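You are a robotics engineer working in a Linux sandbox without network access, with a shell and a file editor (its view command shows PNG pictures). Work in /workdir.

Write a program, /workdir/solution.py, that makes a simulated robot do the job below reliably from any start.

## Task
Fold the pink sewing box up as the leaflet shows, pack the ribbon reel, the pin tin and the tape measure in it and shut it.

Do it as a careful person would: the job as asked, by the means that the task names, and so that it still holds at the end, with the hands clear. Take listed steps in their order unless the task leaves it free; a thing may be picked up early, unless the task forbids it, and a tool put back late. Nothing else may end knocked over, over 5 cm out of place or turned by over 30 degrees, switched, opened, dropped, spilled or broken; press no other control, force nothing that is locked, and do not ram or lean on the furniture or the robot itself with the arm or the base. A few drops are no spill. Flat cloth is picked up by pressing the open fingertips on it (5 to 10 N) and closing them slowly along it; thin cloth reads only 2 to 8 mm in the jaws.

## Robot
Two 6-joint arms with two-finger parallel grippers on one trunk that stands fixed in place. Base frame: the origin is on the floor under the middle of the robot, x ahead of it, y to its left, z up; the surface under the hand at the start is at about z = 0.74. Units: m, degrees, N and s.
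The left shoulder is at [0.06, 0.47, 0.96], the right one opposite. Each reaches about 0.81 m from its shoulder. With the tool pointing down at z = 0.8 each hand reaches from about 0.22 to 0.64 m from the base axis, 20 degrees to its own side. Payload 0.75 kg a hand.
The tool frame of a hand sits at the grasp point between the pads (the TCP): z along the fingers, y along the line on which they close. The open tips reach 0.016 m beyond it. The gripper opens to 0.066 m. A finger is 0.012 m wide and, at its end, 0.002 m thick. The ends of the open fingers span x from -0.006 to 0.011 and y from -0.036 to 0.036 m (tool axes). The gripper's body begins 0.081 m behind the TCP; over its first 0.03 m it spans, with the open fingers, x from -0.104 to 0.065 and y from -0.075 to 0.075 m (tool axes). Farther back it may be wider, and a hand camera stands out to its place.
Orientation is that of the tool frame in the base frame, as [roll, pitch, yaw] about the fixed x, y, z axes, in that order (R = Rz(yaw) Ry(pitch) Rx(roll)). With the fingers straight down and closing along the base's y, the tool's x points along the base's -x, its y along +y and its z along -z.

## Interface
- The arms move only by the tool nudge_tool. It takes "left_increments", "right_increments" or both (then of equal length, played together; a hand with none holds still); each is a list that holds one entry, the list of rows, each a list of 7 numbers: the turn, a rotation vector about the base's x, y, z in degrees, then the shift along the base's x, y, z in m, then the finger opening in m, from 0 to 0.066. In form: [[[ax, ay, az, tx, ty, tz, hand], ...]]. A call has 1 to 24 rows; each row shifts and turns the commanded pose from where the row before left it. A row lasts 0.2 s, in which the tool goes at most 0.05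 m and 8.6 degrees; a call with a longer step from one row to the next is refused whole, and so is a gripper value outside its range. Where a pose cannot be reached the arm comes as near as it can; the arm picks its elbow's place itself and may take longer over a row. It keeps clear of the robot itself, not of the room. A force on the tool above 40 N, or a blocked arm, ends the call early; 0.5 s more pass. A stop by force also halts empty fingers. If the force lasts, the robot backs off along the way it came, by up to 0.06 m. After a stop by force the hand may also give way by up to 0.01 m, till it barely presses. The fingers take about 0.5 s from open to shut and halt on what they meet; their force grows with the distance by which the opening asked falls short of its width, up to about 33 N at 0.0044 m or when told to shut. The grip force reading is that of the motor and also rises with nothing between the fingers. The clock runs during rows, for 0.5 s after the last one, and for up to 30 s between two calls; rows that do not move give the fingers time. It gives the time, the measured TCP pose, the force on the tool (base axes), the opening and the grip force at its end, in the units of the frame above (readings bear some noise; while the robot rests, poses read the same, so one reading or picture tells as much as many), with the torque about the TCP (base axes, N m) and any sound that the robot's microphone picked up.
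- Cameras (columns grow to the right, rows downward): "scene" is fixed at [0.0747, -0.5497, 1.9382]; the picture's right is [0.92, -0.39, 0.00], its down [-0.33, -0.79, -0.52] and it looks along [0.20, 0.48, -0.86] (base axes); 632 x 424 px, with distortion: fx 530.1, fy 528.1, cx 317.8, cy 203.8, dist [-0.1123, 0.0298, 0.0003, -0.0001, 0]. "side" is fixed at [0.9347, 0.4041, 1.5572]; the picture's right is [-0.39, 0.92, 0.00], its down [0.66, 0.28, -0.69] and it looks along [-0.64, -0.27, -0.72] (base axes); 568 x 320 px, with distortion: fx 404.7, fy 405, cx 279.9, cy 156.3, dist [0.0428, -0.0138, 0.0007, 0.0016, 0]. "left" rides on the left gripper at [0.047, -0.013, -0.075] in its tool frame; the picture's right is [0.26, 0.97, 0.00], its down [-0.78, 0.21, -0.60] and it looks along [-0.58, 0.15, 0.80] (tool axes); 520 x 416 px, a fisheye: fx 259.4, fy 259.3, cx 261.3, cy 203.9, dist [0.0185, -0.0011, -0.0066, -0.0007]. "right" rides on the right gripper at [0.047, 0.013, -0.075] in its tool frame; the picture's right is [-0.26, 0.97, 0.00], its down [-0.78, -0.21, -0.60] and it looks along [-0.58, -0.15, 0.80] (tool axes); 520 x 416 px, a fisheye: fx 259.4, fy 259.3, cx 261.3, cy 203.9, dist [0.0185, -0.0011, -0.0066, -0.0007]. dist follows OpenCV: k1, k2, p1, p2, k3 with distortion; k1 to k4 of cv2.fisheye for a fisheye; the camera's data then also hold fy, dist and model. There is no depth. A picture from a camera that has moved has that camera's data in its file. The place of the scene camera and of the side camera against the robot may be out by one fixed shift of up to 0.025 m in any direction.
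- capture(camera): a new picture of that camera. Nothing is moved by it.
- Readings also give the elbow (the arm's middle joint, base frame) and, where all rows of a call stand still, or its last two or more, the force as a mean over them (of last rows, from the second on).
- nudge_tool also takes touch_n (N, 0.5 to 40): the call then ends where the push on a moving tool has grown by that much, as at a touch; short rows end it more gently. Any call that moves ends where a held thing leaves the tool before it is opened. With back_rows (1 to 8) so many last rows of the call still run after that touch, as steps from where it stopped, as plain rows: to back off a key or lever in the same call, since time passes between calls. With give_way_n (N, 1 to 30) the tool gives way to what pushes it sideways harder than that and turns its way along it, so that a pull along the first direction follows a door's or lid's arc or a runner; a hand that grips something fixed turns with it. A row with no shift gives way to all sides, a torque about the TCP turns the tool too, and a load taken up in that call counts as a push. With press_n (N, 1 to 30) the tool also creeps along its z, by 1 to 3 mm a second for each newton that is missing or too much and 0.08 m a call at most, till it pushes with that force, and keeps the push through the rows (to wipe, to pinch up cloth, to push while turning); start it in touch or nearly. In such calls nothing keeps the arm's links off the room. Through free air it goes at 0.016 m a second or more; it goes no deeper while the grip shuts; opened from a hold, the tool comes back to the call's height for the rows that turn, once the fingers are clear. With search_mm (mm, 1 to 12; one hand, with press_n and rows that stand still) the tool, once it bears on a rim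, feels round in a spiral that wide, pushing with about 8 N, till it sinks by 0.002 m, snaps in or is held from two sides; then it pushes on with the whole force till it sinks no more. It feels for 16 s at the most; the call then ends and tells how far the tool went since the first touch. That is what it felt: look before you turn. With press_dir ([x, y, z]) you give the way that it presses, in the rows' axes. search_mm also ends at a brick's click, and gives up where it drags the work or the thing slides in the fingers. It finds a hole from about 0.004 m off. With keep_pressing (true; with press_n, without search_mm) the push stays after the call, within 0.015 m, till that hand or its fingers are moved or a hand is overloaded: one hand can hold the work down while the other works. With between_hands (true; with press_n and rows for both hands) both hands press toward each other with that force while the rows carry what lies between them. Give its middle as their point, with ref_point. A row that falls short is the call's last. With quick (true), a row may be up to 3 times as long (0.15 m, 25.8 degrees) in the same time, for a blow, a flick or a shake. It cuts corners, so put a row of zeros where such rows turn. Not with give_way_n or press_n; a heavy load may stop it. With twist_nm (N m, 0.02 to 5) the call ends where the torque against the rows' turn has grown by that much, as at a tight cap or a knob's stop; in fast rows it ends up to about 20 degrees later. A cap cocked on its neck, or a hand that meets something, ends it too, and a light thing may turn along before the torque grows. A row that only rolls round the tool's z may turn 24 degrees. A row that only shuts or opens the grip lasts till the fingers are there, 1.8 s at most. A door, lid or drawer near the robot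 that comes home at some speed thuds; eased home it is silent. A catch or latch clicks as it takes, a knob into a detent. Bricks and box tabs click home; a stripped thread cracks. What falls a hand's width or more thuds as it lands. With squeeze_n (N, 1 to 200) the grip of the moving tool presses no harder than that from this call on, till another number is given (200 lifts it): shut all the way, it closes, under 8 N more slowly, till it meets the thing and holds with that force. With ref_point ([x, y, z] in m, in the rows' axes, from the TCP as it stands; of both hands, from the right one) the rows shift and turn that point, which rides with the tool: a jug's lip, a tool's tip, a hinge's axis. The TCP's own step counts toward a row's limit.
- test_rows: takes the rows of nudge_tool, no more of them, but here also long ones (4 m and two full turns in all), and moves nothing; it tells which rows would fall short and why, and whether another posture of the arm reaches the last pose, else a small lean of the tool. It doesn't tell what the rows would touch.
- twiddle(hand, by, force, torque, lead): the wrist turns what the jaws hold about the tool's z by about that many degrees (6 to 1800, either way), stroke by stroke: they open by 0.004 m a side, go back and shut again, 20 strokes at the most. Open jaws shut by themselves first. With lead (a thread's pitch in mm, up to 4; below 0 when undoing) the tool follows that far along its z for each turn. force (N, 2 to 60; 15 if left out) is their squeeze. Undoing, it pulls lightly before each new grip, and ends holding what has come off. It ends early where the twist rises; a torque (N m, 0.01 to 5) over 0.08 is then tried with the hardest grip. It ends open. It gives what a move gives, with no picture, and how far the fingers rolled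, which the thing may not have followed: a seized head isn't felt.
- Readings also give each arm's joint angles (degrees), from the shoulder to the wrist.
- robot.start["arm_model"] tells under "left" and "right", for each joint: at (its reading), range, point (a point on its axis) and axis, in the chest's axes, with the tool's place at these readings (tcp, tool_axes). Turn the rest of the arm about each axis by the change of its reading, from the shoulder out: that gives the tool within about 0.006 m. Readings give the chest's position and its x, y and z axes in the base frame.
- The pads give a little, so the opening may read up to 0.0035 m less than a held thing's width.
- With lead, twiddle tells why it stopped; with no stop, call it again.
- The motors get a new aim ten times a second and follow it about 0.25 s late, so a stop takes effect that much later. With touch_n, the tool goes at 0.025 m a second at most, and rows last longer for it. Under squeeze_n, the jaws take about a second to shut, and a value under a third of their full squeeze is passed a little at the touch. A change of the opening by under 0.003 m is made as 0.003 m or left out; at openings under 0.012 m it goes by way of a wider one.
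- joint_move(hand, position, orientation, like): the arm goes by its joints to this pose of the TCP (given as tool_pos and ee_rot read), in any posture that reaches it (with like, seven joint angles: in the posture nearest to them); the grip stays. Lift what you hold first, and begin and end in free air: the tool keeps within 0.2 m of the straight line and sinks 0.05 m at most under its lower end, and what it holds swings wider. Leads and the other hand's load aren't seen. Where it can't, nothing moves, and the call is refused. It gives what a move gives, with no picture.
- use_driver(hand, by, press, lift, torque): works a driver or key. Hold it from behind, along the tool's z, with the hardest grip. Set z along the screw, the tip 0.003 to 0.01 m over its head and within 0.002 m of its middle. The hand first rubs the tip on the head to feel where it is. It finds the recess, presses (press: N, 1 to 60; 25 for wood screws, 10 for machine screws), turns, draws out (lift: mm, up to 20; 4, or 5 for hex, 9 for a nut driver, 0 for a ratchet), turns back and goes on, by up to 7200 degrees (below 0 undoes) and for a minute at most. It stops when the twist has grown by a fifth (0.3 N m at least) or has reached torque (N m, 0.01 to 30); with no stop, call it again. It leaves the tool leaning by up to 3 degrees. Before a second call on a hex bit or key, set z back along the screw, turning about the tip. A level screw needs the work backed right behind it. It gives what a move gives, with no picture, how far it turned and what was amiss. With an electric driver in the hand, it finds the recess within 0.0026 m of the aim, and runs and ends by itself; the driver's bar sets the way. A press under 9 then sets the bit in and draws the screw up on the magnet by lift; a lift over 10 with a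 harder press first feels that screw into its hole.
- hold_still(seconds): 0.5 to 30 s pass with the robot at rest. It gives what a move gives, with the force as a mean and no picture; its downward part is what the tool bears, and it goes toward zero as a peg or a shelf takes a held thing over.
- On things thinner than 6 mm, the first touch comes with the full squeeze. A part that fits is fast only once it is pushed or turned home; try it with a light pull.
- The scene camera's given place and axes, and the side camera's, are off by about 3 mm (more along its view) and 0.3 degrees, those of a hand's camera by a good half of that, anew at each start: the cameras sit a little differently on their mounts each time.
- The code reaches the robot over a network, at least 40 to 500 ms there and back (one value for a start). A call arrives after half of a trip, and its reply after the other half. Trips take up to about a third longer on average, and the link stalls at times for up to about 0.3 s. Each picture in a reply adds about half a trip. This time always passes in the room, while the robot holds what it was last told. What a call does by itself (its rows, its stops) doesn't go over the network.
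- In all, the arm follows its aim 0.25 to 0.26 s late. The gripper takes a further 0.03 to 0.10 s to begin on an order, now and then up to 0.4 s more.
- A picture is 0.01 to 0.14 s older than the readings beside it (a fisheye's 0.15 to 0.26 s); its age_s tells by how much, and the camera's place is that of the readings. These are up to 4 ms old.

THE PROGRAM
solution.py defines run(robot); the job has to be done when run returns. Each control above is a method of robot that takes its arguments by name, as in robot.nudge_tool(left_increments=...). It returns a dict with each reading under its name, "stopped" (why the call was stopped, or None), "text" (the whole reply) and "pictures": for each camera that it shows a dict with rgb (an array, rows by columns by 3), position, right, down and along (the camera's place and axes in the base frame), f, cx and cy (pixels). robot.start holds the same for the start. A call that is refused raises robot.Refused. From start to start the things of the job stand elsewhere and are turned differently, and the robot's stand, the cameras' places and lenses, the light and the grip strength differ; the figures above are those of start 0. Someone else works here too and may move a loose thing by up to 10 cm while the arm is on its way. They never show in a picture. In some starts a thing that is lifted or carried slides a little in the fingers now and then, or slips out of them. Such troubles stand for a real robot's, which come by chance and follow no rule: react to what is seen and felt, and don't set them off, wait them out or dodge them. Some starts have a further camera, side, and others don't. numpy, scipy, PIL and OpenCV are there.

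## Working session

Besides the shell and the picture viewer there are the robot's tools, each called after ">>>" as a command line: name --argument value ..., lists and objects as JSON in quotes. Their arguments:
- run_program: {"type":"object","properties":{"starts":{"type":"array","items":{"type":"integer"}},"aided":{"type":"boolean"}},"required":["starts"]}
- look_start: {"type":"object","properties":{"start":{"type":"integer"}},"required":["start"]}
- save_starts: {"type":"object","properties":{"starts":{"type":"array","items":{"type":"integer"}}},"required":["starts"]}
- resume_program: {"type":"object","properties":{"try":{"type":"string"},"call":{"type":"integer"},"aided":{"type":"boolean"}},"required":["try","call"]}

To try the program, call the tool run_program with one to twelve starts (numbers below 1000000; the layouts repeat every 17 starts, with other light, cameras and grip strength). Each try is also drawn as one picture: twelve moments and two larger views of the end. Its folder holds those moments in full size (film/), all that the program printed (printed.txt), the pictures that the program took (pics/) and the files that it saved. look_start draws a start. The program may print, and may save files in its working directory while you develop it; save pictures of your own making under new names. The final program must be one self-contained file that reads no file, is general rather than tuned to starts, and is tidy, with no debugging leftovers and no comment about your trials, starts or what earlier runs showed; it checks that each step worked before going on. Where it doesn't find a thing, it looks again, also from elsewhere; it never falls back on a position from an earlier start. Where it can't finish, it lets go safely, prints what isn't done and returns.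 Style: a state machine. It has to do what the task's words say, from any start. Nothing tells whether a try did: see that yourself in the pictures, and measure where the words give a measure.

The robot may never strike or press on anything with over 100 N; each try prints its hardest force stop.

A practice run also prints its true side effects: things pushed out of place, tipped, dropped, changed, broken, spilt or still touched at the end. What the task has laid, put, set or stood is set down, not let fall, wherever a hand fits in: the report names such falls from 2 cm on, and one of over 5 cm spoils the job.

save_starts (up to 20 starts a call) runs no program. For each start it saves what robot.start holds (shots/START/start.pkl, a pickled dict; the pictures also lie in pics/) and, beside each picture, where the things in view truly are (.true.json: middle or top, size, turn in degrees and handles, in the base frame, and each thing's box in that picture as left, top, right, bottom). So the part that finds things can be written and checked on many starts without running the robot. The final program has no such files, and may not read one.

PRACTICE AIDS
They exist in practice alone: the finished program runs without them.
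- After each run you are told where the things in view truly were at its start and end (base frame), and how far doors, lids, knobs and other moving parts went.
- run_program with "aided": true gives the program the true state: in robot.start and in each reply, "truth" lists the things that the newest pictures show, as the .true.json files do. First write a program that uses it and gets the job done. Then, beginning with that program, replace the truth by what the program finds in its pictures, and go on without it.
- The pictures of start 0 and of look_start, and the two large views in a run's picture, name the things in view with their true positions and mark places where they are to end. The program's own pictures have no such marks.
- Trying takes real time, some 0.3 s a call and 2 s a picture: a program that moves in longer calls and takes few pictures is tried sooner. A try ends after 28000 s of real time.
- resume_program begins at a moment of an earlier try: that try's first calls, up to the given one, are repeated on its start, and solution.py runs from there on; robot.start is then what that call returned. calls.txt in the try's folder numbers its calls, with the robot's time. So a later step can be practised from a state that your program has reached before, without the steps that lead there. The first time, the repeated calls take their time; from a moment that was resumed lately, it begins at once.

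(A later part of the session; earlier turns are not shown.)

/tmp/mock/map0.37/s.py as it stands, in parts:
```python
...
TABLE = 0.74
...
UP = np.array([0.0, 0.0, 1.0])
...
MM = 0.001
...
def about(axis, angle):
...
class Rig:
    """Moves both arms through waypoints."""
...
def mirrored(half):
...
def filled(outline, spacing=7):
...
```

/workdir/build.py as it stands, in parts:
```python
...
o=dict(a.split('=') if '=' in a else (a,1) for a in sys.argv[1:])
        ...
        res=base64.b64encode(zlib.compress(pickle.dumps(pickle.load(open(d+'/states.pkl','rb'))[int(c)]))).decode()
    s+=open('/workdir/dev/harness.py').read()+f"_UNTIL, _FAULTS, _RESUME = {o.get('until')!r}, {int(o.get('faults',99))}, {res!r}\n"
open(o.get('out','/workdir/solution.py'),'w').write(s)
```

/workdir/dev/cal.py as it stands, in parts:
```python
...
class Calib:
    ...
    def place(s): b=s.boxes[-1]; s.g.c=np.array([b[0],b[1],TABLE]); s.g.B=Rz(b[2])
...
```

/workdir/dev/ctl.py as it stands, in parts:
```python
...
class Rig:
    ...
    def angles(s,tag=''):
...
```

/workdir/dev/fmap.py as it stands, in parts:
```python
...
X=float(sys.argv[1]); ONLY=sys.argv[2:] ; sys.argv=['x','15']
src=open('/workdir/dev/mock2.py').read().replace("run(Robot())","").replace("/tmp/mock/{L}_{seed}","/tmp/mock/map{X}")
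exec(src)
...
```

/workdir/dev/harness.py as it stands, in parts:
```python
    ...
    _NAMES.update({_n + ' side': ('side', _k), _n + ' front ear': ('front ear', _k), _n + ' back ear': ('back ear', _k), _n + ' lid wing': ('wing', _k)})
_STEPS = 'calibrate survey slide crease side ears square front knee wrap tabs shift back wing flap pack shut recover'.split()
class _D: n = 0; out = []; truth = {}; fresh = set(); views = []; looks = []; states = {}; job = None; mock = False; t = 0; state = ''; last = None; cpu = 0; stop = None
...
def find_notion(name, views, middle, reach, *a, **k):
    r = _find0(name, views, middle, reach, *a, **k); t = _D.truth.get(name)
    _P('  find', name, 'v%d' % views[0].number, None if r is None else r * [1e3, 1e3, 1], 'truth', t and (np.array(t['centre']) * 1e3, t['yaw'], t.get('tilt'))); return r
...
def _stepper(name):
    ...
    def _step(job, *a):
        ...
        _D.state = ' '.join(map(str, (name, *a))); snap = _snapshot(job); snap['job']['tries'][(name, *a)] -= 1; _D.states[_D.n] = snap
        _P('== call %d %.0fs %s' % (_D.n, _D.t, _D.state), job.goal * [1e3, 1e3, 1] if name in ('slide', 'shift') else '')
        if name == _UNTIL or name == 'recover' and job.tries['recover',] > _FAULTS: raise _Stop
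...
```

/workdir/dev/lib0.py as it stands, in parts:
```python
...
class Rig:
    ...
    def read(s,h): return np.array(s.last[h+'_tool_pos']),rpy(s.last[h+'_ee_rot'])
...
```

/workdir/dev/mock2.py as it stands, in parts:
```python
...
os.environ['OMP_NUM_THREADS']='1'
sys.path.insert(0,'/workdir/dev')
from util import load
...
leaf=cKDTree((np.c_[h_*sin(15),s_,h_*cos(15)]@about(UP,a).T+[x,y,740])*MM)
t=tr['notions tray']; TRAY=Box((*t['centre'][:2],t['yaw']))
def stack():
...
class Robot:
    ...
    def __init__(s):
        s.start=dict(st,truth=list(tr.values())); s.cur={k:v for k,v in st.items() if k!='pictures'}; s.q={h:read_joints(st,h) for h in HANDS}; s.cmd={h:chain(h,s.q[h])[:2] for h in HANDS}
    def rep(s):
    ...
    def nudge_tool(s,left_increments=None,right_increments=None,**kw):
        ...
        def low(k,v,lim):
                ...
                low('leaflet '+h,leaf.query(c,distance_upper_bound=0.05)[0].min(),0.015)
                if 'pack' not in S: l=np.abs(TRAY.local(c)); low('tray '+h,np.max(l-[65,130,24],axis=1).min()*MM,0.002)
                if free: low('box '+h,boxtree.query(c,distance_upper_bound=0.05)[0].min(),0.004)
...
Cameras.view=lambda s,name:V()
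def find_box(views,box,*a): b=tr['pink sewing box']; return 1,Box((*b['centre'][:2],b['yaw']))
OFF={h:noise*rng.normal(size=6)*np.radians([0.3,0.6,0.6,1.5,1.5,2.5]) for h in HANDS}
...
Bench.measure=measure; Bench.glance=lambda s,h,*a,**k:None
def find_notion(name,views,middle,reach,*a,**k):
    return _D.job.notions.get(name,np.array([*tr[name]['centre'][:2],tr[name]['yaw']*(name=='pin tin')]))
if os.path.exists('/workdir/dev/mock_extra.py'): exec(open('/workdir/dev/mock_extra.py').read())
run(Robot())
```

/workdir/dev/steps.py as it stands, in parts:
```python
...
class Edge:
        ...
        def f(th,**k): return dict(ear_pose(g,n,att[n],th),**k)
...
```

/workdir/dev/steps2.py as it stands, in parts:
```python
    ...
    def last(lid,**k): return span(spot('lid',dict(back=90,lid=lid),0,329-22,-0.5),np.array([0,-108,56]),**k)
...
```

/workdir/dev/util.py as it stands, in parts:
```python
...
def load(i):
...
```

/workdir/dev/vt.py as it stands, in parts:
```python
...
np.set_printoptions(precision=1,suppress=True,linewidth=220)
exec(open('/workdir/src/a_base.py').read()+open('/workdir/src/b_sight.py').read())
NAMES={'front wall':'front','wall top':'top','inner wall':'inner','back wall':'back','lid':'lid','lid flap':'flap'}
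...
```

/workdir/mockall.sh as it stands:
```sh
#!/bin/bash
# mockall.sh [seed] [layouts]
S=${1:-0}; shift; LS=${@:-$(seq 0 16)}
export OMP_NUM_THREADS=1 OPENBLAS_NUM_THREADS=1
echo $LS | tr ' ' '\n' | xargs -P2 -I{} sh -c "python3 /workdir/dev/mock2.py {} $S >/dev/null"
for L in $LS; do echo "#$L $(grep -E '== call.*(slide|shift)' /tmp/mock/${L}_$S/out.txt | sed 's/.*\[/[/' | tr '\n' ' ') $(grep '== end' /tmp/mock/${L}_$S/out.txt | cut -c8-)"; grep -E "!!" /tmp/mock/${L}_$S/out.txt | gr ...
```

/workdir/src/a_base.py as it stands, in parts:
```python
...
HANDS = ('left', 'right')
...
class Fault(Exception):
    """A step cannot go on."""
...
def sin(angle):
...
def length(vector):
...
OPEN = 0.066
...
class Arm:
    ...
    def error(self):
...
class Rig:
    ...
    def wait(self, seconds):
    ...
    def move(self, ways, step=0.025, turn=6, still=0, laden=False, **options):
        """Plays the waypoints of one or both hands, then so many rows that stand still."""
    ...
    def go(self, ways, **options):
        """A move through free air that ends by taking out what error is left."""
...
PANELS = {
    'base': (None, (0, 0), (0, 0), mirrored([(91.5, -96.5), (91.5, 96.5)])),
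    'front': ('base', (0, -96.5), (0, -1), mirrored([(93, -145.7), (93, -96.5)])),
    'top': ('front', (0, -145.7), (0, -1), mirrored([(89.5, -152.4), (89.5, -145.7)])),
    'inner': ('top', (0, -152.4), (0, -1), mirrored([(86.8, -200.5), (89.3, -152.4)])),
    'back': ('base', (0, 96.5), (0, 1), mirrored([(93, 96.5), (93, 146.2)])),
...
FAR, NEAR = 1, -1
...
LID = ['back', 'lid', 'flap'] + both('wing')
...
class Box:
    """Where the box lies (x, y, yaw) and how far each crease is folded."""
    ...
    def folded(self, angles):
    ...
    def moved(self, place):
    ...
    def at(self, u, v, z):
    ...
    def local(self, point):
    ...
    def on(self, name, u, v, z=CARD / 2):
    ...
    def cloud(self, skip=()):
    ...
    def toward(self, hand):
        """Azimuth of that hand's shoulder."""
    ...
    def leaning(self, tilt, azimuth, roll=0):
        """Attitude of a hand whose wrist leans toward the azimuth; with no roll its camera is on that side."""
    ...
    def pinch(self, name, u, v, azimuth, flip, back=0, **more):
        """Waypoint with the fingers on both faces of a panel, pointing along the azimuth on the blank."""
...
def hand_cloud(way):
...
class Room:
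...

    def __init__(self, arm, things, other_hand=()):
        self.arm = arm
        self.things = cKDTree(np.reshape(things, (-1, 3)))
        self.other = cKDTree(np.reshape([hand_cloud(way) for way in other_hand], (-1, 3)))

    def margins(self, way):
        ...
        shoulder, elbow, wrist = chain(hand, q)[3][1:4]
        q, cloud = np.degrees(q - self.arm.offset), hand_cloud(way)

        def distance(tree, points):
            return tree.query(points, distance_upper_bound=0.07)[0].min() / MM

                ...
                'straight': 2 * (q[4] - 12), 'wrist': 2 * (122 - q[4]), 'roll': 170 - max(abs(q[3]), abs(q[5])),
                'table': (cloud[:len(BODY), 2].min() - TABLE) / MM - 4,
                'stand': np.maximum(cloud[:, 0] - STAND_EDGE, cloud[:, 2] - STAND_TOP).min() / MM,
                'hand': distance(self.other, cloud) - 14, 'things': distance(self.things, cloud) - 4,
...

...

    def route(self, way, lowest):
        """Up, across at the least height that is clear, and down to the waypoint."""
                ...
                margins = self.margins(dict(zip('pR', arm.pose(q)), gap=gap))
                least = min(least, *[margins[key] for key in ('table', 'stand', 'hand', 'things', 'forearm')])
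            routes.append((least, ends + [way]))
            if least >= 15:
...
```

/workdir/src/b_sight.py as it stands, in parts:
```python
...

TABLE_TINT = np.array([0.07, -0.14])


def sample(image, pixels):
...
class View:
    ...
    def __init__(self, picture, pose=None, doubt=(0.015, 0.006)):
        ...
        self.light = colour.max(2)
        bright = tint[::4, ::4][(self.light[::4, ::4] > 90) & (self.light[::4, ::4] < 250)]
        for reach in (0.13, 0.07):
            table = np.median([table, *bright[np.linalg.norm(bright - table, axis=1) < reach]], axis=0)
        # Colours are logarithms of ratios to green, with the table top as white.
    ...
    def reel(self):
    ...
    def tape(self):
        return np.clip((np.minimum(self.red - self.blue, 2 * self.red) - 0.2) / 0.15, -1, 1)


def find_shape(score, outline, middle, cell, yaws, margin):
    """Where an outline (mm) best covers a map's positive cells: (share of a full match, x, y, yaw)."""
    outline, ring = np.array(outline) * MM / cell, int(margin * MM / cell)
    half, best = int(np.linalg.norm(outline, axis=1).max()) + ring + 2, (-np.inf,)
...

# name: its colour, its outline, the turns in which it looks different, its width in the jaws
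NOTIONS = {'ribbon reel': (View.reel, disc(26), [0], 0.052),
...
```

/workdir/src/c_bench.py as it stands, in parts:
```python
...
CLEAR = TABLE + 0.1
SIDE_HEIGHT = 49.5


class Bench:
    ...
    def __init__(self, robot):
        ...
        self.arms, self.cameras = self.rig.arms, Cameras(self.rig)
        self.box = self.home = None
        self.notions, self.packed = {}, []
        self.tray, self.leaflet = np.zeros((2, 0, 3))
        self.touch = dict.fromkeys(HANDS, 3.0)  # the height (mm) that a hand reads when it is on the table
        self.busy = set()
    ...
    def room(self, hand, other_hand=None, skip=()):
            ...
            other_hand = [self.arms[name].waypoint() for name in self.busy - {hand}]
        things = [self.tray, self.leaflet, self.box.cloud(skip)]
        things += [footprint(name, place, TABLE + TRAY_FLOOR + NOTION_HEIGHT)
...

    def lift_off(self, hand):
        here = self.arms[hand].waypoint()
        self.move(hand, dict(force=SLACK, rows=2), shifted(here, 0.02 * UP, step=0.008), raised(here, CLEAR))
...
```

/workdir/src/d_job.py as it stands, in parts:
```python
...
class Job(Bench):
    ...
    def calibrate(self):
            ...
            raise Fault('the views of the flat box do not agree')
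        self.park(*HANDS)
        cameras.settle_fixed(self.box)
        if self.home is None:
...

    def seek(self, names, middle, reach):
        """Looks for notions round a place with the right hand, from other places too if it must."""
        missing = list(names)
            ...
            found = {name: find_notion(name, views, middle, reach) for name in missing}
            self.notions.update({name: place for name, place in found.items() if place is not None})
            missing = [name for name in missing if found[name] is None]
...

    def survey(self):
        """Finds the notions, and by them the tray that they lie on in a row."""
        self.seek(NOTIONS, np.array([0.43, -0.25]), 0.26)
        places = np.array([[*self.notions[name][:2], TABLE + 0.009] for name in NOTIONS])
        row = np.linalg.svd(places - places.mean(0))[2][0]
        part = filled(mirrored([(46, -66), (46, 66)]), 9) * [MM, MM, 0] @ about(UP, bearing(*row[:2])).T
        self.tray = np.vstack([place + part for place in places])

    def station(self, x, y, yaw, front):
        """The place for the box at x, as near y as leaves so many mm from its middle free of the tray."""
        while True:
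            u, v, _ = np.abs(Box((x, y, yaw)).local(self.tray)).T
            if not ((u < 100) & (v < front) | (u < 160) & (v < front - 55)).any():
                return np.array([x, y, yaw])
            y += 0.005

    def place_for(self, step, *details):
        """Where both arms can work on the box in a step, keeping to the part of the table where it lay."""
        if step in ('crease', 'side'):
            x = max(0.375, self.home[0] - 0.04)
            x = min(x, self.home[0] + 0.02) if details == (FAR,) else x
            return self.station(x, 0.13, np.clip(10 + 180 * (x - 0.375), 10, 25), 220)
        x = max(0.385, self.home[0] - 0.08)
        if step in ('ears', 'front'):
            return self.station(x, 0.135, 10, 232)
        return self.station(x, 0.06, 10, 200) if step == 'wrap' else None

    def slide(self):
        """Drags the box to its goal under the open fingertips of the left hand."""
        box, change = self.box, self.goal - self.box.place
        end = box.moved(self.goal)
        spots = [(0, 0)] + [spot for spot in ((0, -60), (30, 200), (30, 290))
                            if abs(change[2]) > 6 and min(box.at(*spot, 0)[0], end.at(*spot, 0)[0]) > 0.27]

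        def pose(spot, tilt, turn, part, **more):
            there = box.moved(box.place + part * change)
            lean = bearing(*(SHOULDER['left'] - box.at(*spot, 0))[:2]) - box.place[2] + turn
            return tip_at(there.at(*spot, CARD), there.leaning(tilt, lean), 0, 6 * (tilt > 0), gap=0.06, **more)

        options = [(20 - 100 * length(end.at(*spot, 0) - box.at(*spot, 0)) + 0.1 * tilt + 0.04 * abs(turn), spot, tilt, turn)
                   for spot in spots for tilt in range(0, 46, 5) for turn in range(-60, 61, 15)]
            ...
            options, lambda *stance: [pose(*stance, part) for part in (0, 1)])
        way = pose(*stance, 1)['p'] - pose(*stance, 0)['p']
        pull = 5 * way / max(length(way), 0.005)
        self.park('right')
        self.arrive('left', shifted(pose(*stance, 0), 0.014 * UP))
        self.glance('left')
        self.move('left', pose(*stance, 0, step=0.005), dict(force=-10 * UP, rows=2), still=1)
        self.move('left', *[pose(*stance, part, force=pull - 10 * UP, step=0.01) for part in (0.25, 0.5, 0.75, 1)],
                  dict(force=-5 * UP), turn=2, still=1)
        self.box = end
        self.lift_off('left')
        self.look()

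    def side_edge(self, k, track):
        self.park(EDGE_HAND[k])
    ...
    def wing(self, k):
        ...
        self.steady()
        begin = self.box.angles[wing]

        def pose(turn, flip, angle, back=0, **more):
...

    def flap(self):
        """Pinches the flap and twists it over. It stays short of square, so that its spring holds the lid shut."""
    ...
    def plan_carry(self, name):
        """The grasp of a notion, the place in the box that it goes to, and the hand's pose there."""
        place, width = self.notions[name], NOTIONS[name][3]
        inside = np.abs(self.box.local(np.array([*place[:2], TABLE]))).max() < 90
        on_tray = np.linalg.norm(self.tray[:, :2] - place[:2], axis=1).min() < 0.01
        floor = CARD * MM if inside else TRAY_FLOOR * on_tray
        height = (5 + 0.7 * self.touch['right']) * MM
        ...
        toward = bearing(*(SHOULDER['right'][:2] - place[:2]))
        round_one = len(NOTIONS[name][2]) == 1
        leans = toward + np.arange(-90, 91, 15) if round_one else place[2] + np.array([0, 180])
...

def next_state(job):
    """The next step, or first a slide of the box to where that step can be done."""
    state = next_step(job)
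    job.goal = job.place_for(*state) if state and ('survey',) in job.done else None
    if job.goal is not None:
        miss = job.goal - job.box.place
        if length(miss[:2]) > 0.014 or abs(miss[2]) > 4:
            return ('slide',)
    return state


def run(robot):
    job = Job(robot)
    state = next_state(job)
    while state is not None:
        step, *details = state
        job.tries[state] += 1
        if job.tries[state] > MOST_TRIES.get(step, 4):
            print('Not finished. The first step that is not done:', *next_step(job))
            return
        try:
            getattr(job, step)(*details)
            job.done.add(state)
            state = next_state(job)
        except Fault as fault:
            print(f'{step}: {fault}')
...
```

```bash
cd /workdir && python3 - <<'E'
import re
p='src/b_sight.py'; s=open(p).read()
s=s.replace('''TABLE_TINT = np.array([0.07, -0.14])
''','''TABLE_TINT = np.array([0.07, -0.14])
WORKPLACE = np.mgrid[0.26:0.6:0.006, -0.36:0.6:0.006, TABLE:1].reshape(3, 1, -1).transpose(1, 2, 0)
''')
s=s.replace('''        bright = tint[::4, ::4][(self.light[::4, ::4] > 90) & (self.light[::4, ::4] < 250)]
        for reach in (0.13, 0.07):
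''','''        pixels = self.project(WORKPLACE)
        bright = sample(tint, pixels)[np.abs(sample(self.light, pixels) - 170) < 80]
        for reach in (0.16, 0.1, 0.07):
''')
s=s.replace('''        return np.clip((np.minimum(self.red - self.blue, 2 * self.red) - 0.2) / 0.15, -1, 1)
''','''        return np.clip((np.minimum(self.red - self.blue, 2 * self.red) - 0.2) / 0.15, -1, 1)

    def tray(self):
        grey = np.clip((self.blue - self.red - 0.14) / 0.06, -1, 1)
        return np.maximum.reduce([grey, self.reel(), self.tape()])
''')
a=s.index('# name: its colour'); b=s.index('def find_box')
s=s[:a]+'''# name: its colour, its outline, the turns in which it looks different, the height at which it is seen
THINGS = {'ribbon reel': (View.reel, disc(26), [0], 0.018),
          'pin tin': (View.tin, mirrored([(34, -22), (34, 22)]), range(0, 180, 4), 0.018),
          'tape measure': (View.tape, disc(25), [0], 0.018),
          'tray': (View.tray, mirrored([(65, -130), (65, 130)]), range(0, 180, 3), 0.007)}
NOTIONS = {'ribbon reel': 0.052, 'pin tin': 0.044, 'tape measure': 0.05}  # their widths in the jaws
TRAY_FLOOR, TRAY_RIM, NOTION_HEIGHT = 0.004, 0.009, 0.019


def find_thing(name, views, middle, reach):
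    """Its (x, y, yaw) by the first of the views that shows it well, else by the best; None if none shows it."""
    colour, outline, yaws, height = THINGS[name]
    size, best = np.linalg.norm(outline, axis=1).max() * MM, (0.45,)
    for view in views:
        image, found = colour(view), (0, *middle[:2])
        for span, cell in ((reach + size + 0.02, max(0.004, size / 20)), (size + 0.03, max(0.001, size / 60))):
            score = view.from_above(image, found[1:3], span, cell, TABLE + height)
            found = find_shape(score, outline, np.array(found[1:3]), cell, yaws, max(12, 170 * size))
        best = max(best, found)
        if best[0] > 0.62:
            break
    return np.array(best[1:]) if best[1:] else None


def footprint(name, place, height=TABLE):
    return filled(THINGS[name][1]) * [MM, MM, 0] @ about(UP, place[2]).T + [*place[:2], height]


'''+s[b:]
open(p,'w').write(s)
for p in ('src/d_job.py','dev/harness.py','dev/mock2.py'):
    s=open(p).read().replace('find_notion','find_thing').replace('NOTIONS[name][3]','NOTIONS[name]').replace('NOTIONS[name][2]','THINGS[name][2]'); open(p,'w').write(s)
E
cat > /tmp/t.py <<'E'
exec(open('/workdir/dev/vt.py').read())
sys.path.insert(0,'/workdir/dev')
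from util import load
fs=find_shape; last=[0]
def find_shape(*a): r=fs(*a); last[0]=r[0]; return r
for i in list(range(17))+list(range(102,119)):
    s,tr=load(i); tr['tray']=tr['notions tray']; o=''
    class R: start=s
    rig=Rig(R); t0=time.time()
    for c in ('right','side'):
        v=View(s['pictures'][c]); [v.hide(a,h==c) for h,a in rig.arms.items()]; o+=' ||'
        for n in THINGS:
            r=find_thing(n,[v],np.array([0.43,-0.25]),0.26); t=tr[n]
            o+=' %.2f'%last[0]+('   --      ' if r is None else ' %3.0f %3.0f %2.0f'%(*(1e3*(r[:2]-t['centre'][:2])),abs((r[2]-t['yaw']+90)%180-90)*(len(THINGS[n][2])>1)))+'|'
    print('%3d'%i,o.replace('0.','.'))
E
python3 /tmp/t.py
```

```text
  0  || .64  11 -10  0| .87  11 -10  5| .83  12 -11  0| .81  14 -10  1| || .67  -2 -11  0| .64  -1 -10  1| .57   9   5  0| .87   2  -8  1|
  1  || .84   4  11  0| .72  -1  16  5| .57   7  19  0| .82   1  16  3| || .51  -7  -6  0| .62 -26  32  5| .50 -22  24  0| .61 -19   3  0|
  2  || .87  -7  23  0| .89  -8  21  5| .80  -8  19  0| .78 -11  22  2| || .73 -10   4  0| .78 -12   2  3| .65 -12   2  0| .74 -13   5  1|
  3  || .88  -5   3  0| .88  -6   4  2| .82  -7   5  0| .88  -5   4  2| || .66  -9  16  0| .63 -12   7 14| .60 -11  17  0| .84 -10   9  1|
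  4  || .92 -19  -9  0| .77 -10 -15  4| .46  -6 -20  0| .65 -13 -17  5| || .23   --      | .21   --      | .23   --      | .46 -239 395 44|
  5  || .92   7   3  0| .89   7   4  2| .71   8   3  0| .79   9   2  1| || .63   9  -5  0| .67  18   0  2| .52  25   5  0| .54 -20 -271 16|
  6  || .88  -2   6  0| .79  -4   5  1| .68  -7   2  0| .82  -3   6  1| || .84 -12 -13  0| .78 -16 -14  1| .42   --      | .66 -10 -13  1|
  7  || .92   9  -7  0| .87   2  -5  4| .37   --      | .77   3  -3  4| || .64 -13   2  0| .64 -16  18 88| .57 -11   1  0| .84  -7   6  2|
  8  || .85  -9 -11  0| .87 -13 -10  5| .83 -14  -9  0| .90 -14  -8  1| || .29   --      | .45   --      | .56   2  44  0| .38   --      |
  9  || .94  -7   5  0| .88  -8   8  2| .77 -11   8  0| .84  -9   6  1| || .52  14  32  0| .57  10  52 14| .51   5  66  0| .65  13 -256 53|
 10  || .92  17  -6  0| .74  18   3 11| .57  13   9  0| .90  20   2  5| || .59  25  -8  0| .54  15  27 75| .54   4  16  0| .71  15   2  1|
 11  || .90   8 -21  0| .80   8 -19  1| .67  10 -21  0| .90  11 -20  0| || .47   7 -13  0| .60   3  -4  9| .35   --      | .55   9  -1  0|
 12  || .88   2  -1  0| .91   0  -1  1| .86   3   0  0| .86   0   2  1| || .61 -17 -11  0| .60  -4   2  1| .59 -11  -5  0| .87 -12  -1  1|
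 13  || .76  16  -6  0| .82   8  -1  3| .72  -1   7  0| .81  10   2  4| || .57  -3  31  0| .57  -4  35  3| .39   --      | .48 -295 -66 41|
 14  || .93 -16   6  0| .89 -19  11  4| .80 -22  13  0| .82 -19  13  4| || .57  -7  12  0| .16   --      | .35   --      | .48 -67 -334 80|
 15  || .69  13  18  0| .80  13  18  4| .44   --      | .62  26  22  1| || .63   9 -13  0| .59   6  10  4| .29   --      | .59  11  -2  2|
 16  || .79 -27   6  0| .81 -21   7  1| .85 -13  11  0| .74 -19   8  3| || .80   9  -2  0| .83   9  -5  3| .70  10  -4  0| .84   8  -4  3|
102  || .75  17 -10  0| .77  16 -14  5| .71  15 -15  0| .90  16 -15  1| || .72  12  11  0| .75  11  10  5| .81   9  12  0| .73  11  12  1|
103  || .85   3  10  0| .74  -1  14  5| .51  -9  13  0| .75   1  16  0| || .70   4 -13  0| .69  10  -9  5| .73   9 -12  0| .92   8  -9  0|
104  || .76  -5  16  0| .87  -6  16  1| .46  -4  16  0| .63  -3  16  2| || .81   7  -1  0| .84   6  -1  3| .80   7   2  0| .77   4   2  1|
105  || .90  -7   4  0| .89  -7   5  2| .83  -7   7  0| .85  -5   6  2| || .59  16  19  0| .60  25  -5 82| .61   9  -2  0| .84  14   9  1|
106  || .91 -21  -7  0| .63 -11 -13  0| .27   --      | .52  13 -281 40| || .23   --      | .17   --      | .46 426 -184  0| .57 246 -289 46|
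107  || .24   --      | .90   7  -2  2| .78   7  -3  0| .55   4  -2  1| || .68 -11 -15  0| .74 -14 -20  2| .58 -12 -14  0| .78 -18 -17  2|
108  || .93  -1   6  0| .85  -3   6  1| .70  -4   3  0| .82  -0   6  1| || .85 -13   4  0| .49 -21   5  3| .29   --      | .60 278 -285 22|
109  || .89  13  -3  0| .86   8   1  4| .64   3   1  0| .44   --      | || .64 -10  15  0| .69 -14   7  4| .53 -18  -4  0| .49 180 -289 47|
110  || .91 -15  -6  0| .84 -18  -5  5| .27   --      | .67 -19  -6  1| || .20   --      | .22   --      | .35   --      | .53  -4 -313 23|
111  || .89  -8   6  0| .88  -7   8  2| .79  -8   8  0| .82  -9   8  1| || .78   0  13  0| .74  -3  13  2| .67  -5  12  0| .87  -2  13  1|
112  || .76  35   1  0| .66  37   8 11| .57  33  15  0| .82  37   6  5| || .81  -9  -5  0| .82 -14  -7  1| .55 -21 -13  0| .72  -9  -6  1|
113  || .91  11 -22  0| .83  11 -20  1| .69  12 -22  0| .88  13 -23  0| || .24   --      | .26   --      | .31   --      | .44   --      |
114  || .54  -5   6  0| .81   1   3  1| .85   3   4  0| .78   1   2  1| || .61  -8   0  0| .58  15  15 75| .60  -2   7  0| .85  -1   9  1|
115  || .68  15  -7  0| .86  13  -2  3| .83   5   3  0| .87  15  -1  4| || .64   5  -2  0| .62   6   1  3| .60  21  28  0| .78  12   7  1|
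116  || .92 -17   7  0| .90 -23  11  4| .84 -28  14  0| .49 -60 -356 85| || .87 -14   0  0| .84 -15  -2  4| .81 -14  -2  0| .68 -14  -4  4|
117  || .48   8  18  0| .84  13  18  4| .48  12  20  0| .56  33  24  1| || .65   9  -4  0| .63  15  19 84| .56  24  13  0| .88  19   3  1|
118  || .84 -19  12  0| .84 -17  14  3| .82 -12  19  0| .89 -19  16  3| || .56   7   6  0| .60  -8   2 87| .56  11   8  0| .73   3   8  3|
```

```bash
cd /workdir && cat > ed.py <<'E'
import sys
class F:
    def __init__(s,p): s.p='/workdir/'+p; s.s=open(s.p).read()
    def r(s,a,b,n=1):
        c=s.s.count(a)
        if c==0 or (n and c!=n): print('!! count',c,repr(a[:70]))
        s.s=s.s.replace(a,b); return s
    def cut(s,a,b,new):
        i=s.s.index(a); j=s.s.index(b,i) if b else len(s.s); s.s=s.s[:i]+new+s.s[j:]; return s
    def w(s): open(s.p,'w').write(s.s)
A,B,C,D=[F('src/'+n) for n in ('a_base.py','b_sight.py','c_bench.py','d_job.py')]
def done(): [f.w() for f in (A,B,C,D)]
E
python3 - <<'E'
from ed import *
A.r('''    def __init__(self, arm, things, other_hand=()):
        self.arm = arm
''','''    def __init__(self, arm, things, other_hand, leaflet):
        self.arm, self.leaflet = arm, leaflet
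''')
A.r('''        q, cloud = np.degrees(q - self.arm.offset), hand_cloud(way)
''','''        q, cloud = np.degrees(q - self.arm.offset), hand_cloud(way)
        ahead = (self.leaflet + sin(15) * (cloud[:, 2] - TABLE) - cloud[:, 0]).min() / MM
''')
A.r('''                'table': (cloud[:len(BODY), 2].min() - TABLE) / MM - 4,
''','''                'table': (cloud[:len(BODY), 2].min() - TABLE) / MM - 4, 'leaflet': min(ahead, ahead / 5),
''')
A.r('''                least = min(least, *[margins[key] for key in ('table', 'stand', 'hand', 'things', 'forearm')])
''','''                least = min(least, 5 * margins['leaflet'],
                            *[margins[key] for key in ('table', 'stand', 'hand', 'things', 'forearm')])
''')
C.r('''        self.box = self.home = None
        self.notions, self.packed = {}, []
        self.tray, self.leaflet = np.zeros((2, 0, 3))
''','''        self.box, self.places, self.homes, self.packed = None, {}, {}, []
''')
C.cut('''        things = [self.tray, self.leaflet''','''    def route(''','''        things = np.vstack([self.box.cloud(skip)] + [
            footprint(name, place, TABLE + (TRAY_RIM if name == 'tray' else TRAY_FLOOR + NOTION_HEIGHT))
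            for name, place in self.places.items() if name not in skip])
        return Room(self.arms[hand], things[things[:, 2] > TABLE + 0.008], other_hand, self.homes['box'][0] + FREE_AHEAD)

''')
C.r('''SIDE_HEIGHT = 49.5
''','''SIDE_HEIGHT = 49.5
FREE_AHEAD = 0.215  # from the middle of the blank, as it is found, toward the leaflet
''')
C.r('''    def lift_off(self, hand):
''','''    def tow(self, hand, path):
        """Presses the fingertips on what lies under them and drags it along."""
        way = path[-1]['p'] - path[0]['p']
        force = 5 * way / max(length(way), 0.005) - 10 * UP
        self.move(hand, dict(path[0], step=0.005), still=1)
        if self.arms[hand].error()[2] > 0.011:
            raise Fault('something is in the way of the fingers')
        self.move(hand, dict(force=-10 * UP, rows=3), *[dict(way, force=force, step=0.01) for way in path[1:]],
                  dict(force=-5 * UP), turn=2, still=1)
        self.lift_off(hand)

    def lift_off(self, hand):
''')
D.r('self.notions','self.places',0)
D.cut('''        self.park(*HANDS)
        cameras.settle_fixed''','''    def seek(''','''        self.homes['box'] = self.box.place
        self.park(*HANDS)
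        cameras.settle_fixed(self.box)

''')
D.r('''Looks for notions round a place''','''Looks for things round a place''')
D.cut('''    def survey(self):''','''    def slide(self):''','''    def survey(self):
        """Finds the notions and the tray that they lie on."""
        self.seek(NOTIONS, np.array([0.43, -0.25]), 0.26)
        self.seek(['tray'], np.mean([self.places[name] for name in NOTIONS], axis=0), 0.06)
        self.homes['tray'] = self.places['tray']

    def station(self, step, *details):
        """Where both arms can work on the box in a step, and how many mm it needs free in front of its middle.

        The box keeps to the stretch of table where it was found.
        """
        x = self.homes['box'][0]
        if step in ('crease', 'side'):
            return np.array([np.clip(0.378, x - 0.04, x + (0.025 if details == (FAR,) else 0.06)), 0.125, 10]), 212
        if step in ('ears', 'front', 'knee') and ('wrap',) not in self.done:
            return np.array([np.clip(0.385, x - 0.09, x + 0.055), 0.135, 3]), 228
        return np.array([np.clip(0.395, x - 0.08, x + 0.035), 0.05, 15]), 160

    def crowding(self, place, front, tray):
        """How far the box would have to give way to the tray."""
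        points = footprint('tray', tray)
        for shift in np.arange(0, 0.25, 0.005):
            u, v, _ = np.abs(Box(place + [0, shift, 0]).local(points)).T
            if not ((u < 100) & (v < front) | (u < 155) & (v < front - 55)).any():
                break
        return np.array([0, shift, 0])

    def drag(self):
        """Drags the tray to its goal under the open fingertips of the right hand."""
        riding = ['tray'] + [name for name in NOTIONS if name not in self.packed]
        self.seek(riding, self.places['tray'], 0.15)
        tray, change = Box(self.places['tray']), (self.goal - self.places['tray']) * [1, 1, 0]

        def pose(v, tilt, turn):
            return tip_at(tray.at(0, v, TRAY_FLOOR / MM), tray.leaning(tilt, tray.toward('right') + turn),
                          0, 6 * (tilt > 0), gap=OPEN)

        options = [(0.05 * abs(v) + 0.1 * tilt + 0.01 * abs(turn), v, tilt, turn)
                   for v in (0, -42, 42, -85, 85) for tilt in (0, 10, 20, 30) for turn in range(-90, 91, 15)]
        way = pose(*self.room('right', skip=['tray']).choose(
            options, lambda *option: [pose(*option), shifted(pose(*option), change + 0.04 * UP)]))
        self.arrive('right', shifted(way, 0.03 * UP))
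        self.tow('right', [way, shifted(way, change)])
        self.seek(riding, tray.place + change, 0.15)

    def clear(self):
        """Pushes the shut box off the place where the tray belongs."""
        way = (self.goal - self.box.place)[1] / MM + 8

        def pose(tilt, v):
            return tip_at(self.box.at(0, v - 98, 22), self.box.leaning(tilt, -90), 0, -6, gap=OPEN)

        tilt, = self.room('right', skip=PANELS.keys() - {'base'}).choose(
            [(0.1 * tilt, tilt) for tilt in range(28, 53, 4)], lambda tilt: [pose(tilt, -15), pose(tilt, way)])
        self.arrive('right', pose(tilt, -15))
        self.move('right', pose(tilt, way), pose(tilt, way - 20), step=0.008)
        self.box = self.box.moved([*self.box.at(0, way, 0)[:2], self.box.place[2]])
        self.look()

''')
D.cut('''        way = pose(*stance, 1)['p'] - pose''','''    def side_edge''','''        self.park('right')
        self.arrive('left', shifted(pose(*stance, 0), 0.014 * UP))
        self.glance('left')
        self.tow('left', [pose(*stance, part) for part in np.linspace(0, 1, 5)])
        self.box = end
        self.look()

''')
D.r('''def pose(spot, tilt, turn, part, **more):''','''def pose(spot, tilt, turn, part):''').r('''0, 6 * (tilt > 0), gap=0.06, **more)''','''0, 6 * (tilt > 0), gap=0.06)''')
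D.r('''        on_tray = np.linalg.norm(self.tray[:, :2] - place[:2], axis=1).min() < 0.01
''','''        on_tray = np.linalg.norm(footprint('tray', self.places['tray'])[:, :2] - place[:2], axis=1).min() < 0.01
''')
D.cut('''        begin = self.box.angles[wing]
''','''    def flap(self)''','''        angles = self.box.angles
        begin = angles[wing]

        def pose(turn, flip, angle, lift=0, back=0, **more):
            box = self.box.folded({wing: angle, 'back': angles['back'] + lift})
            return box.pinch(wing, 114 * k, 296, -90 - k * turn, flip, back, **more)

        def twist(turn, flip, lift, first, last, **more):
            """The lid is lifted meanwhile, so that the wrist need not pass through its straight posture."""
            return [pose(turn, flip, angle, lift * np.clip((angle - begin) / 20, 0, 1), **more)
                    for angle in np.linspace(first, last, int(abs(last - first) / 16) + 2)]

        def poses(turn, flip, lift):
            return ([pose(turn, flip, begin, 0, back, gap=0.05) for back in (35, 0)]
                    + twist(turn, flip, lift, begin, 100, gap=0.01) + twist(slant, flip, lift, 55, furthest, gap=0.01))

        options = [(2 * (turn < slant) + 0.2 * (slant - turn) + 0.2 * abs(lift), turn, flip, lift)
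                   for turn in range(0, slant + 1, 6) for flip in (1, -1) for lift in (0, 6, -6, 12, -12)]
        turn, flip, lift = self.room('left', skip=LID).choose(options, poses)
        self.arrive('left', pose(turn, flip, begin, 0, 35, gap=0.05))
        self.go('left', pose(turn, flip, begin), step=0.015)
        self.grip_card('left')
        if turn < slant:
            self.move('left', *twist(turn, flip, lift, begin, 100), turn=7)
            self.go('left', pose(turn, flip, 80, lift), pose(turn, flip, 55), dict(gap=0.022, rows=2), pose(slant, flip, 55))
            self.grip_card('left')
            begin = 55
        self.move('left', *twist(slant, flip, lift, begin, 130), *twist(slant, flip, lift, 140, furthest, rows=4), turn=7)
        self.rig.wait(5)
        self.move('left', *twist(slant, flip, lift, furthest, 100), pose(slant, flip, 88),
                  dict(gap=0.02, rows=3), pose(slant, flip, 88, 0, 40), turn=8)
        self.look({wing: 86, 'flap': angles['flap'] - 5})

''')
D.cut('''def next_state(job):''','''def run(robot)''','''def next_state(job):
    """The next step, or first a move of the tray or the box that makes room for it; last, the tray goes back."""
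    state = next_step(job)
    if ('survey',) not in job.done:
        return state
    tray, home = job.places['tray'], job.homes['tray']
    if state is None:
        if length((tray - home)[:2]) < 0.02 or ('drag',) not in job.done:
            return None
        shift = job.crowding(job.box.place, 102, home)
        job.goal = job.box.place + shift if shift.any() else home
        return ('clear',) if shift.any() else ('drag',)
    if ('wrap',) in job.done:
        return state
    shift = np.max([job.crowding(*job.station(step), tray) for step in ('side', 'front', 'wrap')], axis=0)
    if shift[1] > 0.032:
        job.goal = tray - shift + [0, 0.01, 0]
        return ('drag',)
    place, front = job.station(*state)
    job.goal = place + job.crowding(place, front, tray)
    miss = job.goal - job.box.place
    return ('slide',) if length(miss[:2]) > 0.014 or abs(miss[2]) > 4 else state


''')
done()
H=F('dev/harness.py'); H.r('tabs shift','drag clear').r("('slide', 'shift')","('slide', 'drag', 'clear')").r("t = _D.truth.get(name)","t = _D.truth.get(name.replace('tray', 'notions tray'))").w()
M=F('dev/mock2.py')
M.cut("    return _D.job.notions.get","if os.path.exists","""    global TRAY
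    job=_D.job; t=tr[name.replace('tray','notions tray')]; S=stack()
    if 'drag' in S and 'change' in S['drag'].f_locals:
        p=job.places[name]+S['drag'].f_locals['change']
        if name=='tray': TRAY=Box(p)
        return p
    return job.places.get(name,np.array([*t['centre'][:2],t['yaw']*(name in('pin tin','tray'))]))
""")
M.r("""if 'pack' not in S: l=np.abs(TRAY.local(c)); low('tray '+h,np.max(l-[65,130,24],axis=1).min()*MM,0.002)""",
"""if 'pack' not in S and 'drag' not in S:
                    l=np.abs(TRAY.local(c)); low('tray '+h,np.max(l-[65,130,9],axis=1).min()*MM,0.002)
                    for nm in NOTIONS:
                        if nm in job.places: low('notion '+h,np.maximum(np.linalg.norm(c[:,:2]-job.places[nm][:2],axis=1)-0.03,c[:,2]-0.763).min(),0.001)""").w()
E
sed -i 's/(slide|shift)/(slide|drag|clear)/; s/sed .s\/\.\*\\\[\/\[\/./sed "s\/.*s \\(.\\).*\\[\/\\1[\/; s\/\\. *\/ \/g"/' mockall.sh; cat mockall.sh | tail -1; ./mockall.sh
```

```text
for L in $LS; do echo "#$L $(grep -E '== call.*(slide|drag|clear)' /tmp/mock/${L}_$S/out.txt | sed "s/.*s \(.\).*\[/\1[/; s/\. */ /g" | tr '\n' ' ') $(grep '== end' /tmp/mock/${L}_$S/out.txt | cut -c8-)"; grep -E "!!" /tmp/mock/${L}_$S/out.txt | grep -v FAULT | awk '!s[$0]++' | cut -c6-${W:-150} | head -${N:-6}; done
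#0 d[ 443 -209 -49 ] s[378 125 10 ] s[385 145 3 ] s[375 60 15 ] d[ 443 -184 -49 ]  call 243 734s cpu 5 (340 191 9.0)
oose __init__<side_edge<crease:1221 left [[141 20] 12 52 90] -0 leaflet cpu 0.1 !! TIGHT
oose __init__<side_edge<side:1235 left [[141 20] 12 52 90] -0 leaflet cpu 0.2 !! TIGHT
oose ears:1281 right [35 -121 45] 2 leaflet cpu 0.1 !! TIGHT
oose wrap:1382 right [20 0] -1 things cpu 0.0 !! TIGHT
 WARN wrap:1387 {'notion right': -2}
oose plan_carry<pack:1553 right [-145] -1 things cpu 0.0 !! TIGHT
#1 s[394 125 10 ] s[385 135 3 ] s[395 50 15 ]  call 210 635s cpu 4 (434 162 10.0)
oose plan_carry<pack:1553 right [-108] -2 things cpu 0.0 !! TIGHT
oose plan_carry<pack:1560 right [-108] -2 things cpu 0.0 !! TIGHT
oose plan_carry<pack:1553 right [121] -3 things cpu 0.0 !! TIGHT
oose plan_carry<pack:1560 right [121] -3 things cpu 0.0 !! TIGHT
 NOROOM plan_carry<pack:1553 [(-99, 'reach', '[-243]'), (-99, 'reach', '[-228]'), (-99, 'reach', '[-213]')]
#2 s[378 125 10 ] s[385 135 3 ] s[395 50 15 ]  call 233 704s cpu 5 (386 127 -16.0)
oose plan_carry<pack:1553 right [-113] -1 things cpu 0.0 !! TIGHT
oose plan_carry<pack:1560 right [-113] -1 things cpu 0.0 !! TIGHT
oose plan_carry<pack:1553 right [-97] -3 things cpu 0.0 !! TIGHT
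oose plan_carry<pack:1560 right [-97] -3 things cpu 0.0 !! TIGHT
oose plan_carry<pack:1553 right [-99] -1 things cpu 0.0 !! TIGHT
oose plan_carry<pack:1560 right [-99] -1 things cpu 0.0 !! TIGHT
#3 s[422 125 10 ] s[385 135 3 ] s[395 50 15 ]  call 230 697s cpu 4 (462 97 13.0)
oose plan_carry<pack:1553 right [-136] -1 things cpu 0.0 !! TIGHT
oose plan_carry<pack:1560 right [-136] -1 things cpu 0.0 !! TIGHT
oose plan_carry<pack:1553 right [134] -3 things cpu 0.0 !! TIGHT
oose plan_carry<pack:1560 right [134] -3 things cpu 0.0 !! TIGHT
oose plan_carry<pack:1553 right [-127] -1 things cpu 0.0 !! TIGHT
oose plan_carry<pack:1560 right [-127] -1 things cpu 0.0 !! TIGHT
#4 s[378 125 10 ] s[351 125 10 ] s[378 125 10 ] s[381 135 3 ] s[361 50 15 ]  call 222 672s cpu 5 (326 126 20.0)
oose __init__<side_edge<crease:1221 left [[141 20] 16 32 90] 0 leaflet cpu 0.1 !! TIGHT
 WARN arrive<land<crease:1223 {'leaflet left': 13}
 WARN land<crease:1223 {'leaflet left': 9}
 WARN bear_on<crease:1224 {'leaflet left': 9}
oose __init__<side_edge<side:1235 left [[141 20] 16 32 90] 0 leaflet cpu 0.2 !! TIGHT
 WARN arrive<land<side:1239 {'leaflet left': 13}
#5 s[378 125 10 ] s[385 135 3 ] s[390 50 15 ]  call 234 713s cpu 5 (355 100 15.0)
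oose __init__<side_edge<crease:1221 left [[141 20] 16 24 90] 0 leaflet cpu 0.1 !! TIGHT
oose __init__<side_edge<side:1235 left [[141 20] 16 24 90] 0 leaflet cpu 0.2 !! TIGHT
oose plan_carry<pack:1553 right [-112] -1 things cpu 0.0 !! TIGHT
oose plan_carry<pack:1560 right [-112] -1 things cpu 0.0 !! TIGHT
 WARN pack:1579 {'LIMIT right': array([ 49.,  17., 125.,  -7.,   8.,   9.])}
oose plan_carry<pack:1553 right [258] -3 things cpu 0.0 !! TIGHT
#6 d[ 435 -234 65 ] s[437 125 10 ] s[387 135 3 ] s[397 60 15 ] c[397 70 15 ] d[ 435 -164 65 ]  call 245 734s cpu 4 (477 201 -2.0)
oose wrap:1382 right [10 0] -0 things cpu 0.0 !! TIGHT
 WARN wrap:1387 {'notion right': -1}
oose plan_carry<pack:1553 right [-108] -1 things cpu 0.0 !! TIGHT
oose plan_carry<pack:1560 right [-108] -1 things cpu 0.0 !! TIGHT
oose plan_carry<pack:1553 right [249] -3 things cpu 0.0 !! TIGHT
oose plan_carry<pack:1560 right [249] -3 things cpu 0.0 !! TIGHT
#7 s[399 125 10 ] s[385 135 3 ] s[395 50 15 ]  call 233 708s cpu 4 (439 140 25.0)
oose plan_carry<pack:1553 right [-135] -1 things cpu 0.0 !! TIGHT
oose plan_carry<pack:1560 right [-135] -1 things cpu 0.0 !! TIGHT
 WARN pack:1579 {'LIMIT right': array([ 37.,  25., 117., -15.,   8.,  18.])}
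oose plan_carry<pack:1553 right [144] -3 things cpu 0.0 !! TIGHT
oose plan_carry<pack:1560 right [144] -3 things cpu 0.0 !! TIGHT
oose plan_carry<pack:1553 right [-214] -1 things cpu 0.0 !! TIGHT
#8 s[378 125 10 ] s[385 135 3 ] s[390 50 15 ]  call 201 620s cpu 4 (355 109 9.0)
oose __init__<side_edge<crease:1221 left [[141 20] 16 24 90] 0 leaflet cpu 0.1 !! TIGHT
oose __init__<side_edge<side:1235 left [[141 20] 16 24 90] 0 leaflet cpu 0.2 !! TIGHT
oose plan_carry<pack:1553 right [-241] -1 things cpu 0.0 !! TIGHT
oose plan_carry<pack:1560 right [-241] -1 things cpu 0.0 !! TIGHT
 NOROOM plan_carry<pack:1553 [(-10, 'roll', '[27]'), (-15, 'straight', '[-153]')]
#9 s[378 125 10 ] s[385 135 3 ] s[390 50 15 ]  call 234 714s cpu 5 (355 49 -3.0)
oose __init__<side_edge<crease:1221 left [[141 20] 16 24 90] 0 leaflet cpu 0.1 !! TIGHT
oose __init__<side_edge<side:1235 left [[141 20] 16 24 90] 0 leaflet cpu 0.2 !! TIGHT
 WARN arrive<ears:1289 {'leaflet right': 4}
 WARN ears:1290 {'leaflet right': 5}
oose plan_carry<pack:1553 right [-195] -1 things cpu 0.0 !! TIGHT
oose plan_carry<pack:1560 right [-195] -1 things cpu 0.0 !! TIGHT
#10 s[413 125 10 ] s[385 135 3 ] s[395 50 15 ]  call 210 635s cpu 3 (453 109 -3.0)
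oose wrap:1382 right [20 0] -1 things cpu 0.0 !! TIGHT
 WARN wrap:1387 {'notion right': -2}
oose plan_carry<pack:1553 right [-118] -2 things cpu 0.0 !! TIGHT
oose plan_carry<pack:1560 right [-118] -2 things cpu 0.0 !! TIGHT
oose plan_carry<pack:1553 right [269] -3 things cpu 0.0 !! TIGHT
oose plan_carry<pack:1560 right [269] -3 things cpu 0.0 !! TIGHT
#11 s[419 125 10 ] s[385 135 3 ] s[395 75 15 ]  call 211 644s cpu 4 (459 173 -8.0)
oose wrap:1382 right [15 0] -1 things cpu 0.0 !! TIGHT
 WARN wrap:1387 {'notion right': -6}
oose plan_carry<pack:1553 right [-193] -1 things cpu 0.0 !! TIGHT
oose plan_carry<pack:1560 right [-193] -1 things cpu 0.0 !! TIGHT
oose plan_carry<pack:1553 right [-30 38 0 30] -0 things cpu 0.1 !! TIGHT
oose plan_carry<pack:1553 right [271] -3 things cpu 0.0 !! TIGHT
#12 s[406 125 10 ] s[385 135 3 ] s[395 50 15 ]  call 232 697s cpu 4 (446 192 -2.0)
oose plan_carry<pack:1553 right [-176] -2 things cpu 0.0 !! TIGHT
oose plan_carry<pack:1560 right [-176] -2 things cpu 0.0 !! TIGHT
oose plan_carry<pack:1553 right [-163] -3 things cpu 0.0 !! TIGHT
oose plan_carry<pack:1560 right [-163] -3 things cpu 0.0 !! TIGHT
oose plan_carry<pack:1553 right [-139] -1 things cpu 0.0 !! TIGHT
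oose plan_carry<pack:1560 right [-139] -1 things cpu 0.0 !! TIGHT
#13 s[378 125 10 ] s[385 135 3 ] s[385 50 15 ]  call 232 709s cpu 5 (350 156 28.0)
oose __init__<side_edge<crease:1221 left [[141 20] 16 40 90] 0 leaflet cpu 0.1 !! TIGHT
oose __init__<side_edge<side:1235 left [[141 20] 16 40 90] 0 leaflet cpu 0.2 !! TIGHT
oose plan_carry<pack:1553 right [-132] -1 things cpu 0.0 !! TIGHT
oose plan_carry<pack:1560 right [-132] -1 things cpu 0.0 !! TIGHT
oose plan_carry<pack:1553 right [143] -3 things cpu 0.0 !! TIGHT
oose plan_carry<pack:1560 right [143] -3 things cpu 0.0 !! TIGHT
#14 s[438 130 10 ] s[388 145 3 ] s[398 65 15 ]  call 232 702s cpu 4 (478 197 -1.0)
oose wrap:1382 right [20 0] 0 things cpu 0.0 !! TIGHT
 WARN wrap:1387 {'notion right': -9}
 WARN wrap:1387 {'notion right': 1}
oose plan_carry<pack:1553 right [-117] -1 things cpu 0.0 !! TIGHT
oose plan_carry<pack:1560 right [-117] -1 things cpu 0.0 !! TIGHT
 WARN pack:1579 {'LIMIT right': array([ 53.,  21., 117., -40.,   8.,  47.])}
#15 s[378 125 10 ] s[385 135 3 ] s[395 50 15 ]  call 231 697s cpu 4 (404 82 -2.0)
oose plan_carry<pack:1553 right [-123] -1 things cpu 0.0 !! TIGHT
oose plan_carry<pack:1560 right [-123] -1 things cpu 0.0 !! TIGHT
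oose plan_carry<pack:1553 right [-72] -3 things cpu 0.0 !! TIGHT
oose plan_carry<pack:1560 right [-72] -3 things cpu 0.0 !! TIGHT
oose plan_carry<pack:1553 right [-177] -1 things cpu 0.0 !! TIGHT
oose plan_carry<pack:1560 right [-177] -1 things cpu 0.0 !! TIGHT
#16 d[ 434 -243 -123 ] s[460 125 10 ] s[410 135 3 ] s[420 60 15 ] c[420 130 15 ] d[ 434 -118 -123 ]  call 248 748s cpu 4 (500 267 -9.0)
oose plan_carry<pack:1553 right [-128] -1 things cpu 0.0 !! TIGHT
oose plan_carry<pack:1560 right [-128] -1 things cpu 0.0 !! TIGHT
 WARN pack:1579 {'LIMIT right': array([ 37.,  32., 104.,  -2.,   8.,   3.])}
oose plan_carry<pack:1553 right [-30 38 -20 25] 1 things cpu 0.1 !! TIGHT
oose plan_carry<pack:1553 right [-119] -3 things cpu 0.0 !! TIGHT
oose plan_carry<pack:1560 right [-30 38 -20 25] 1 things cpu 0.1 !! TIGHT
```

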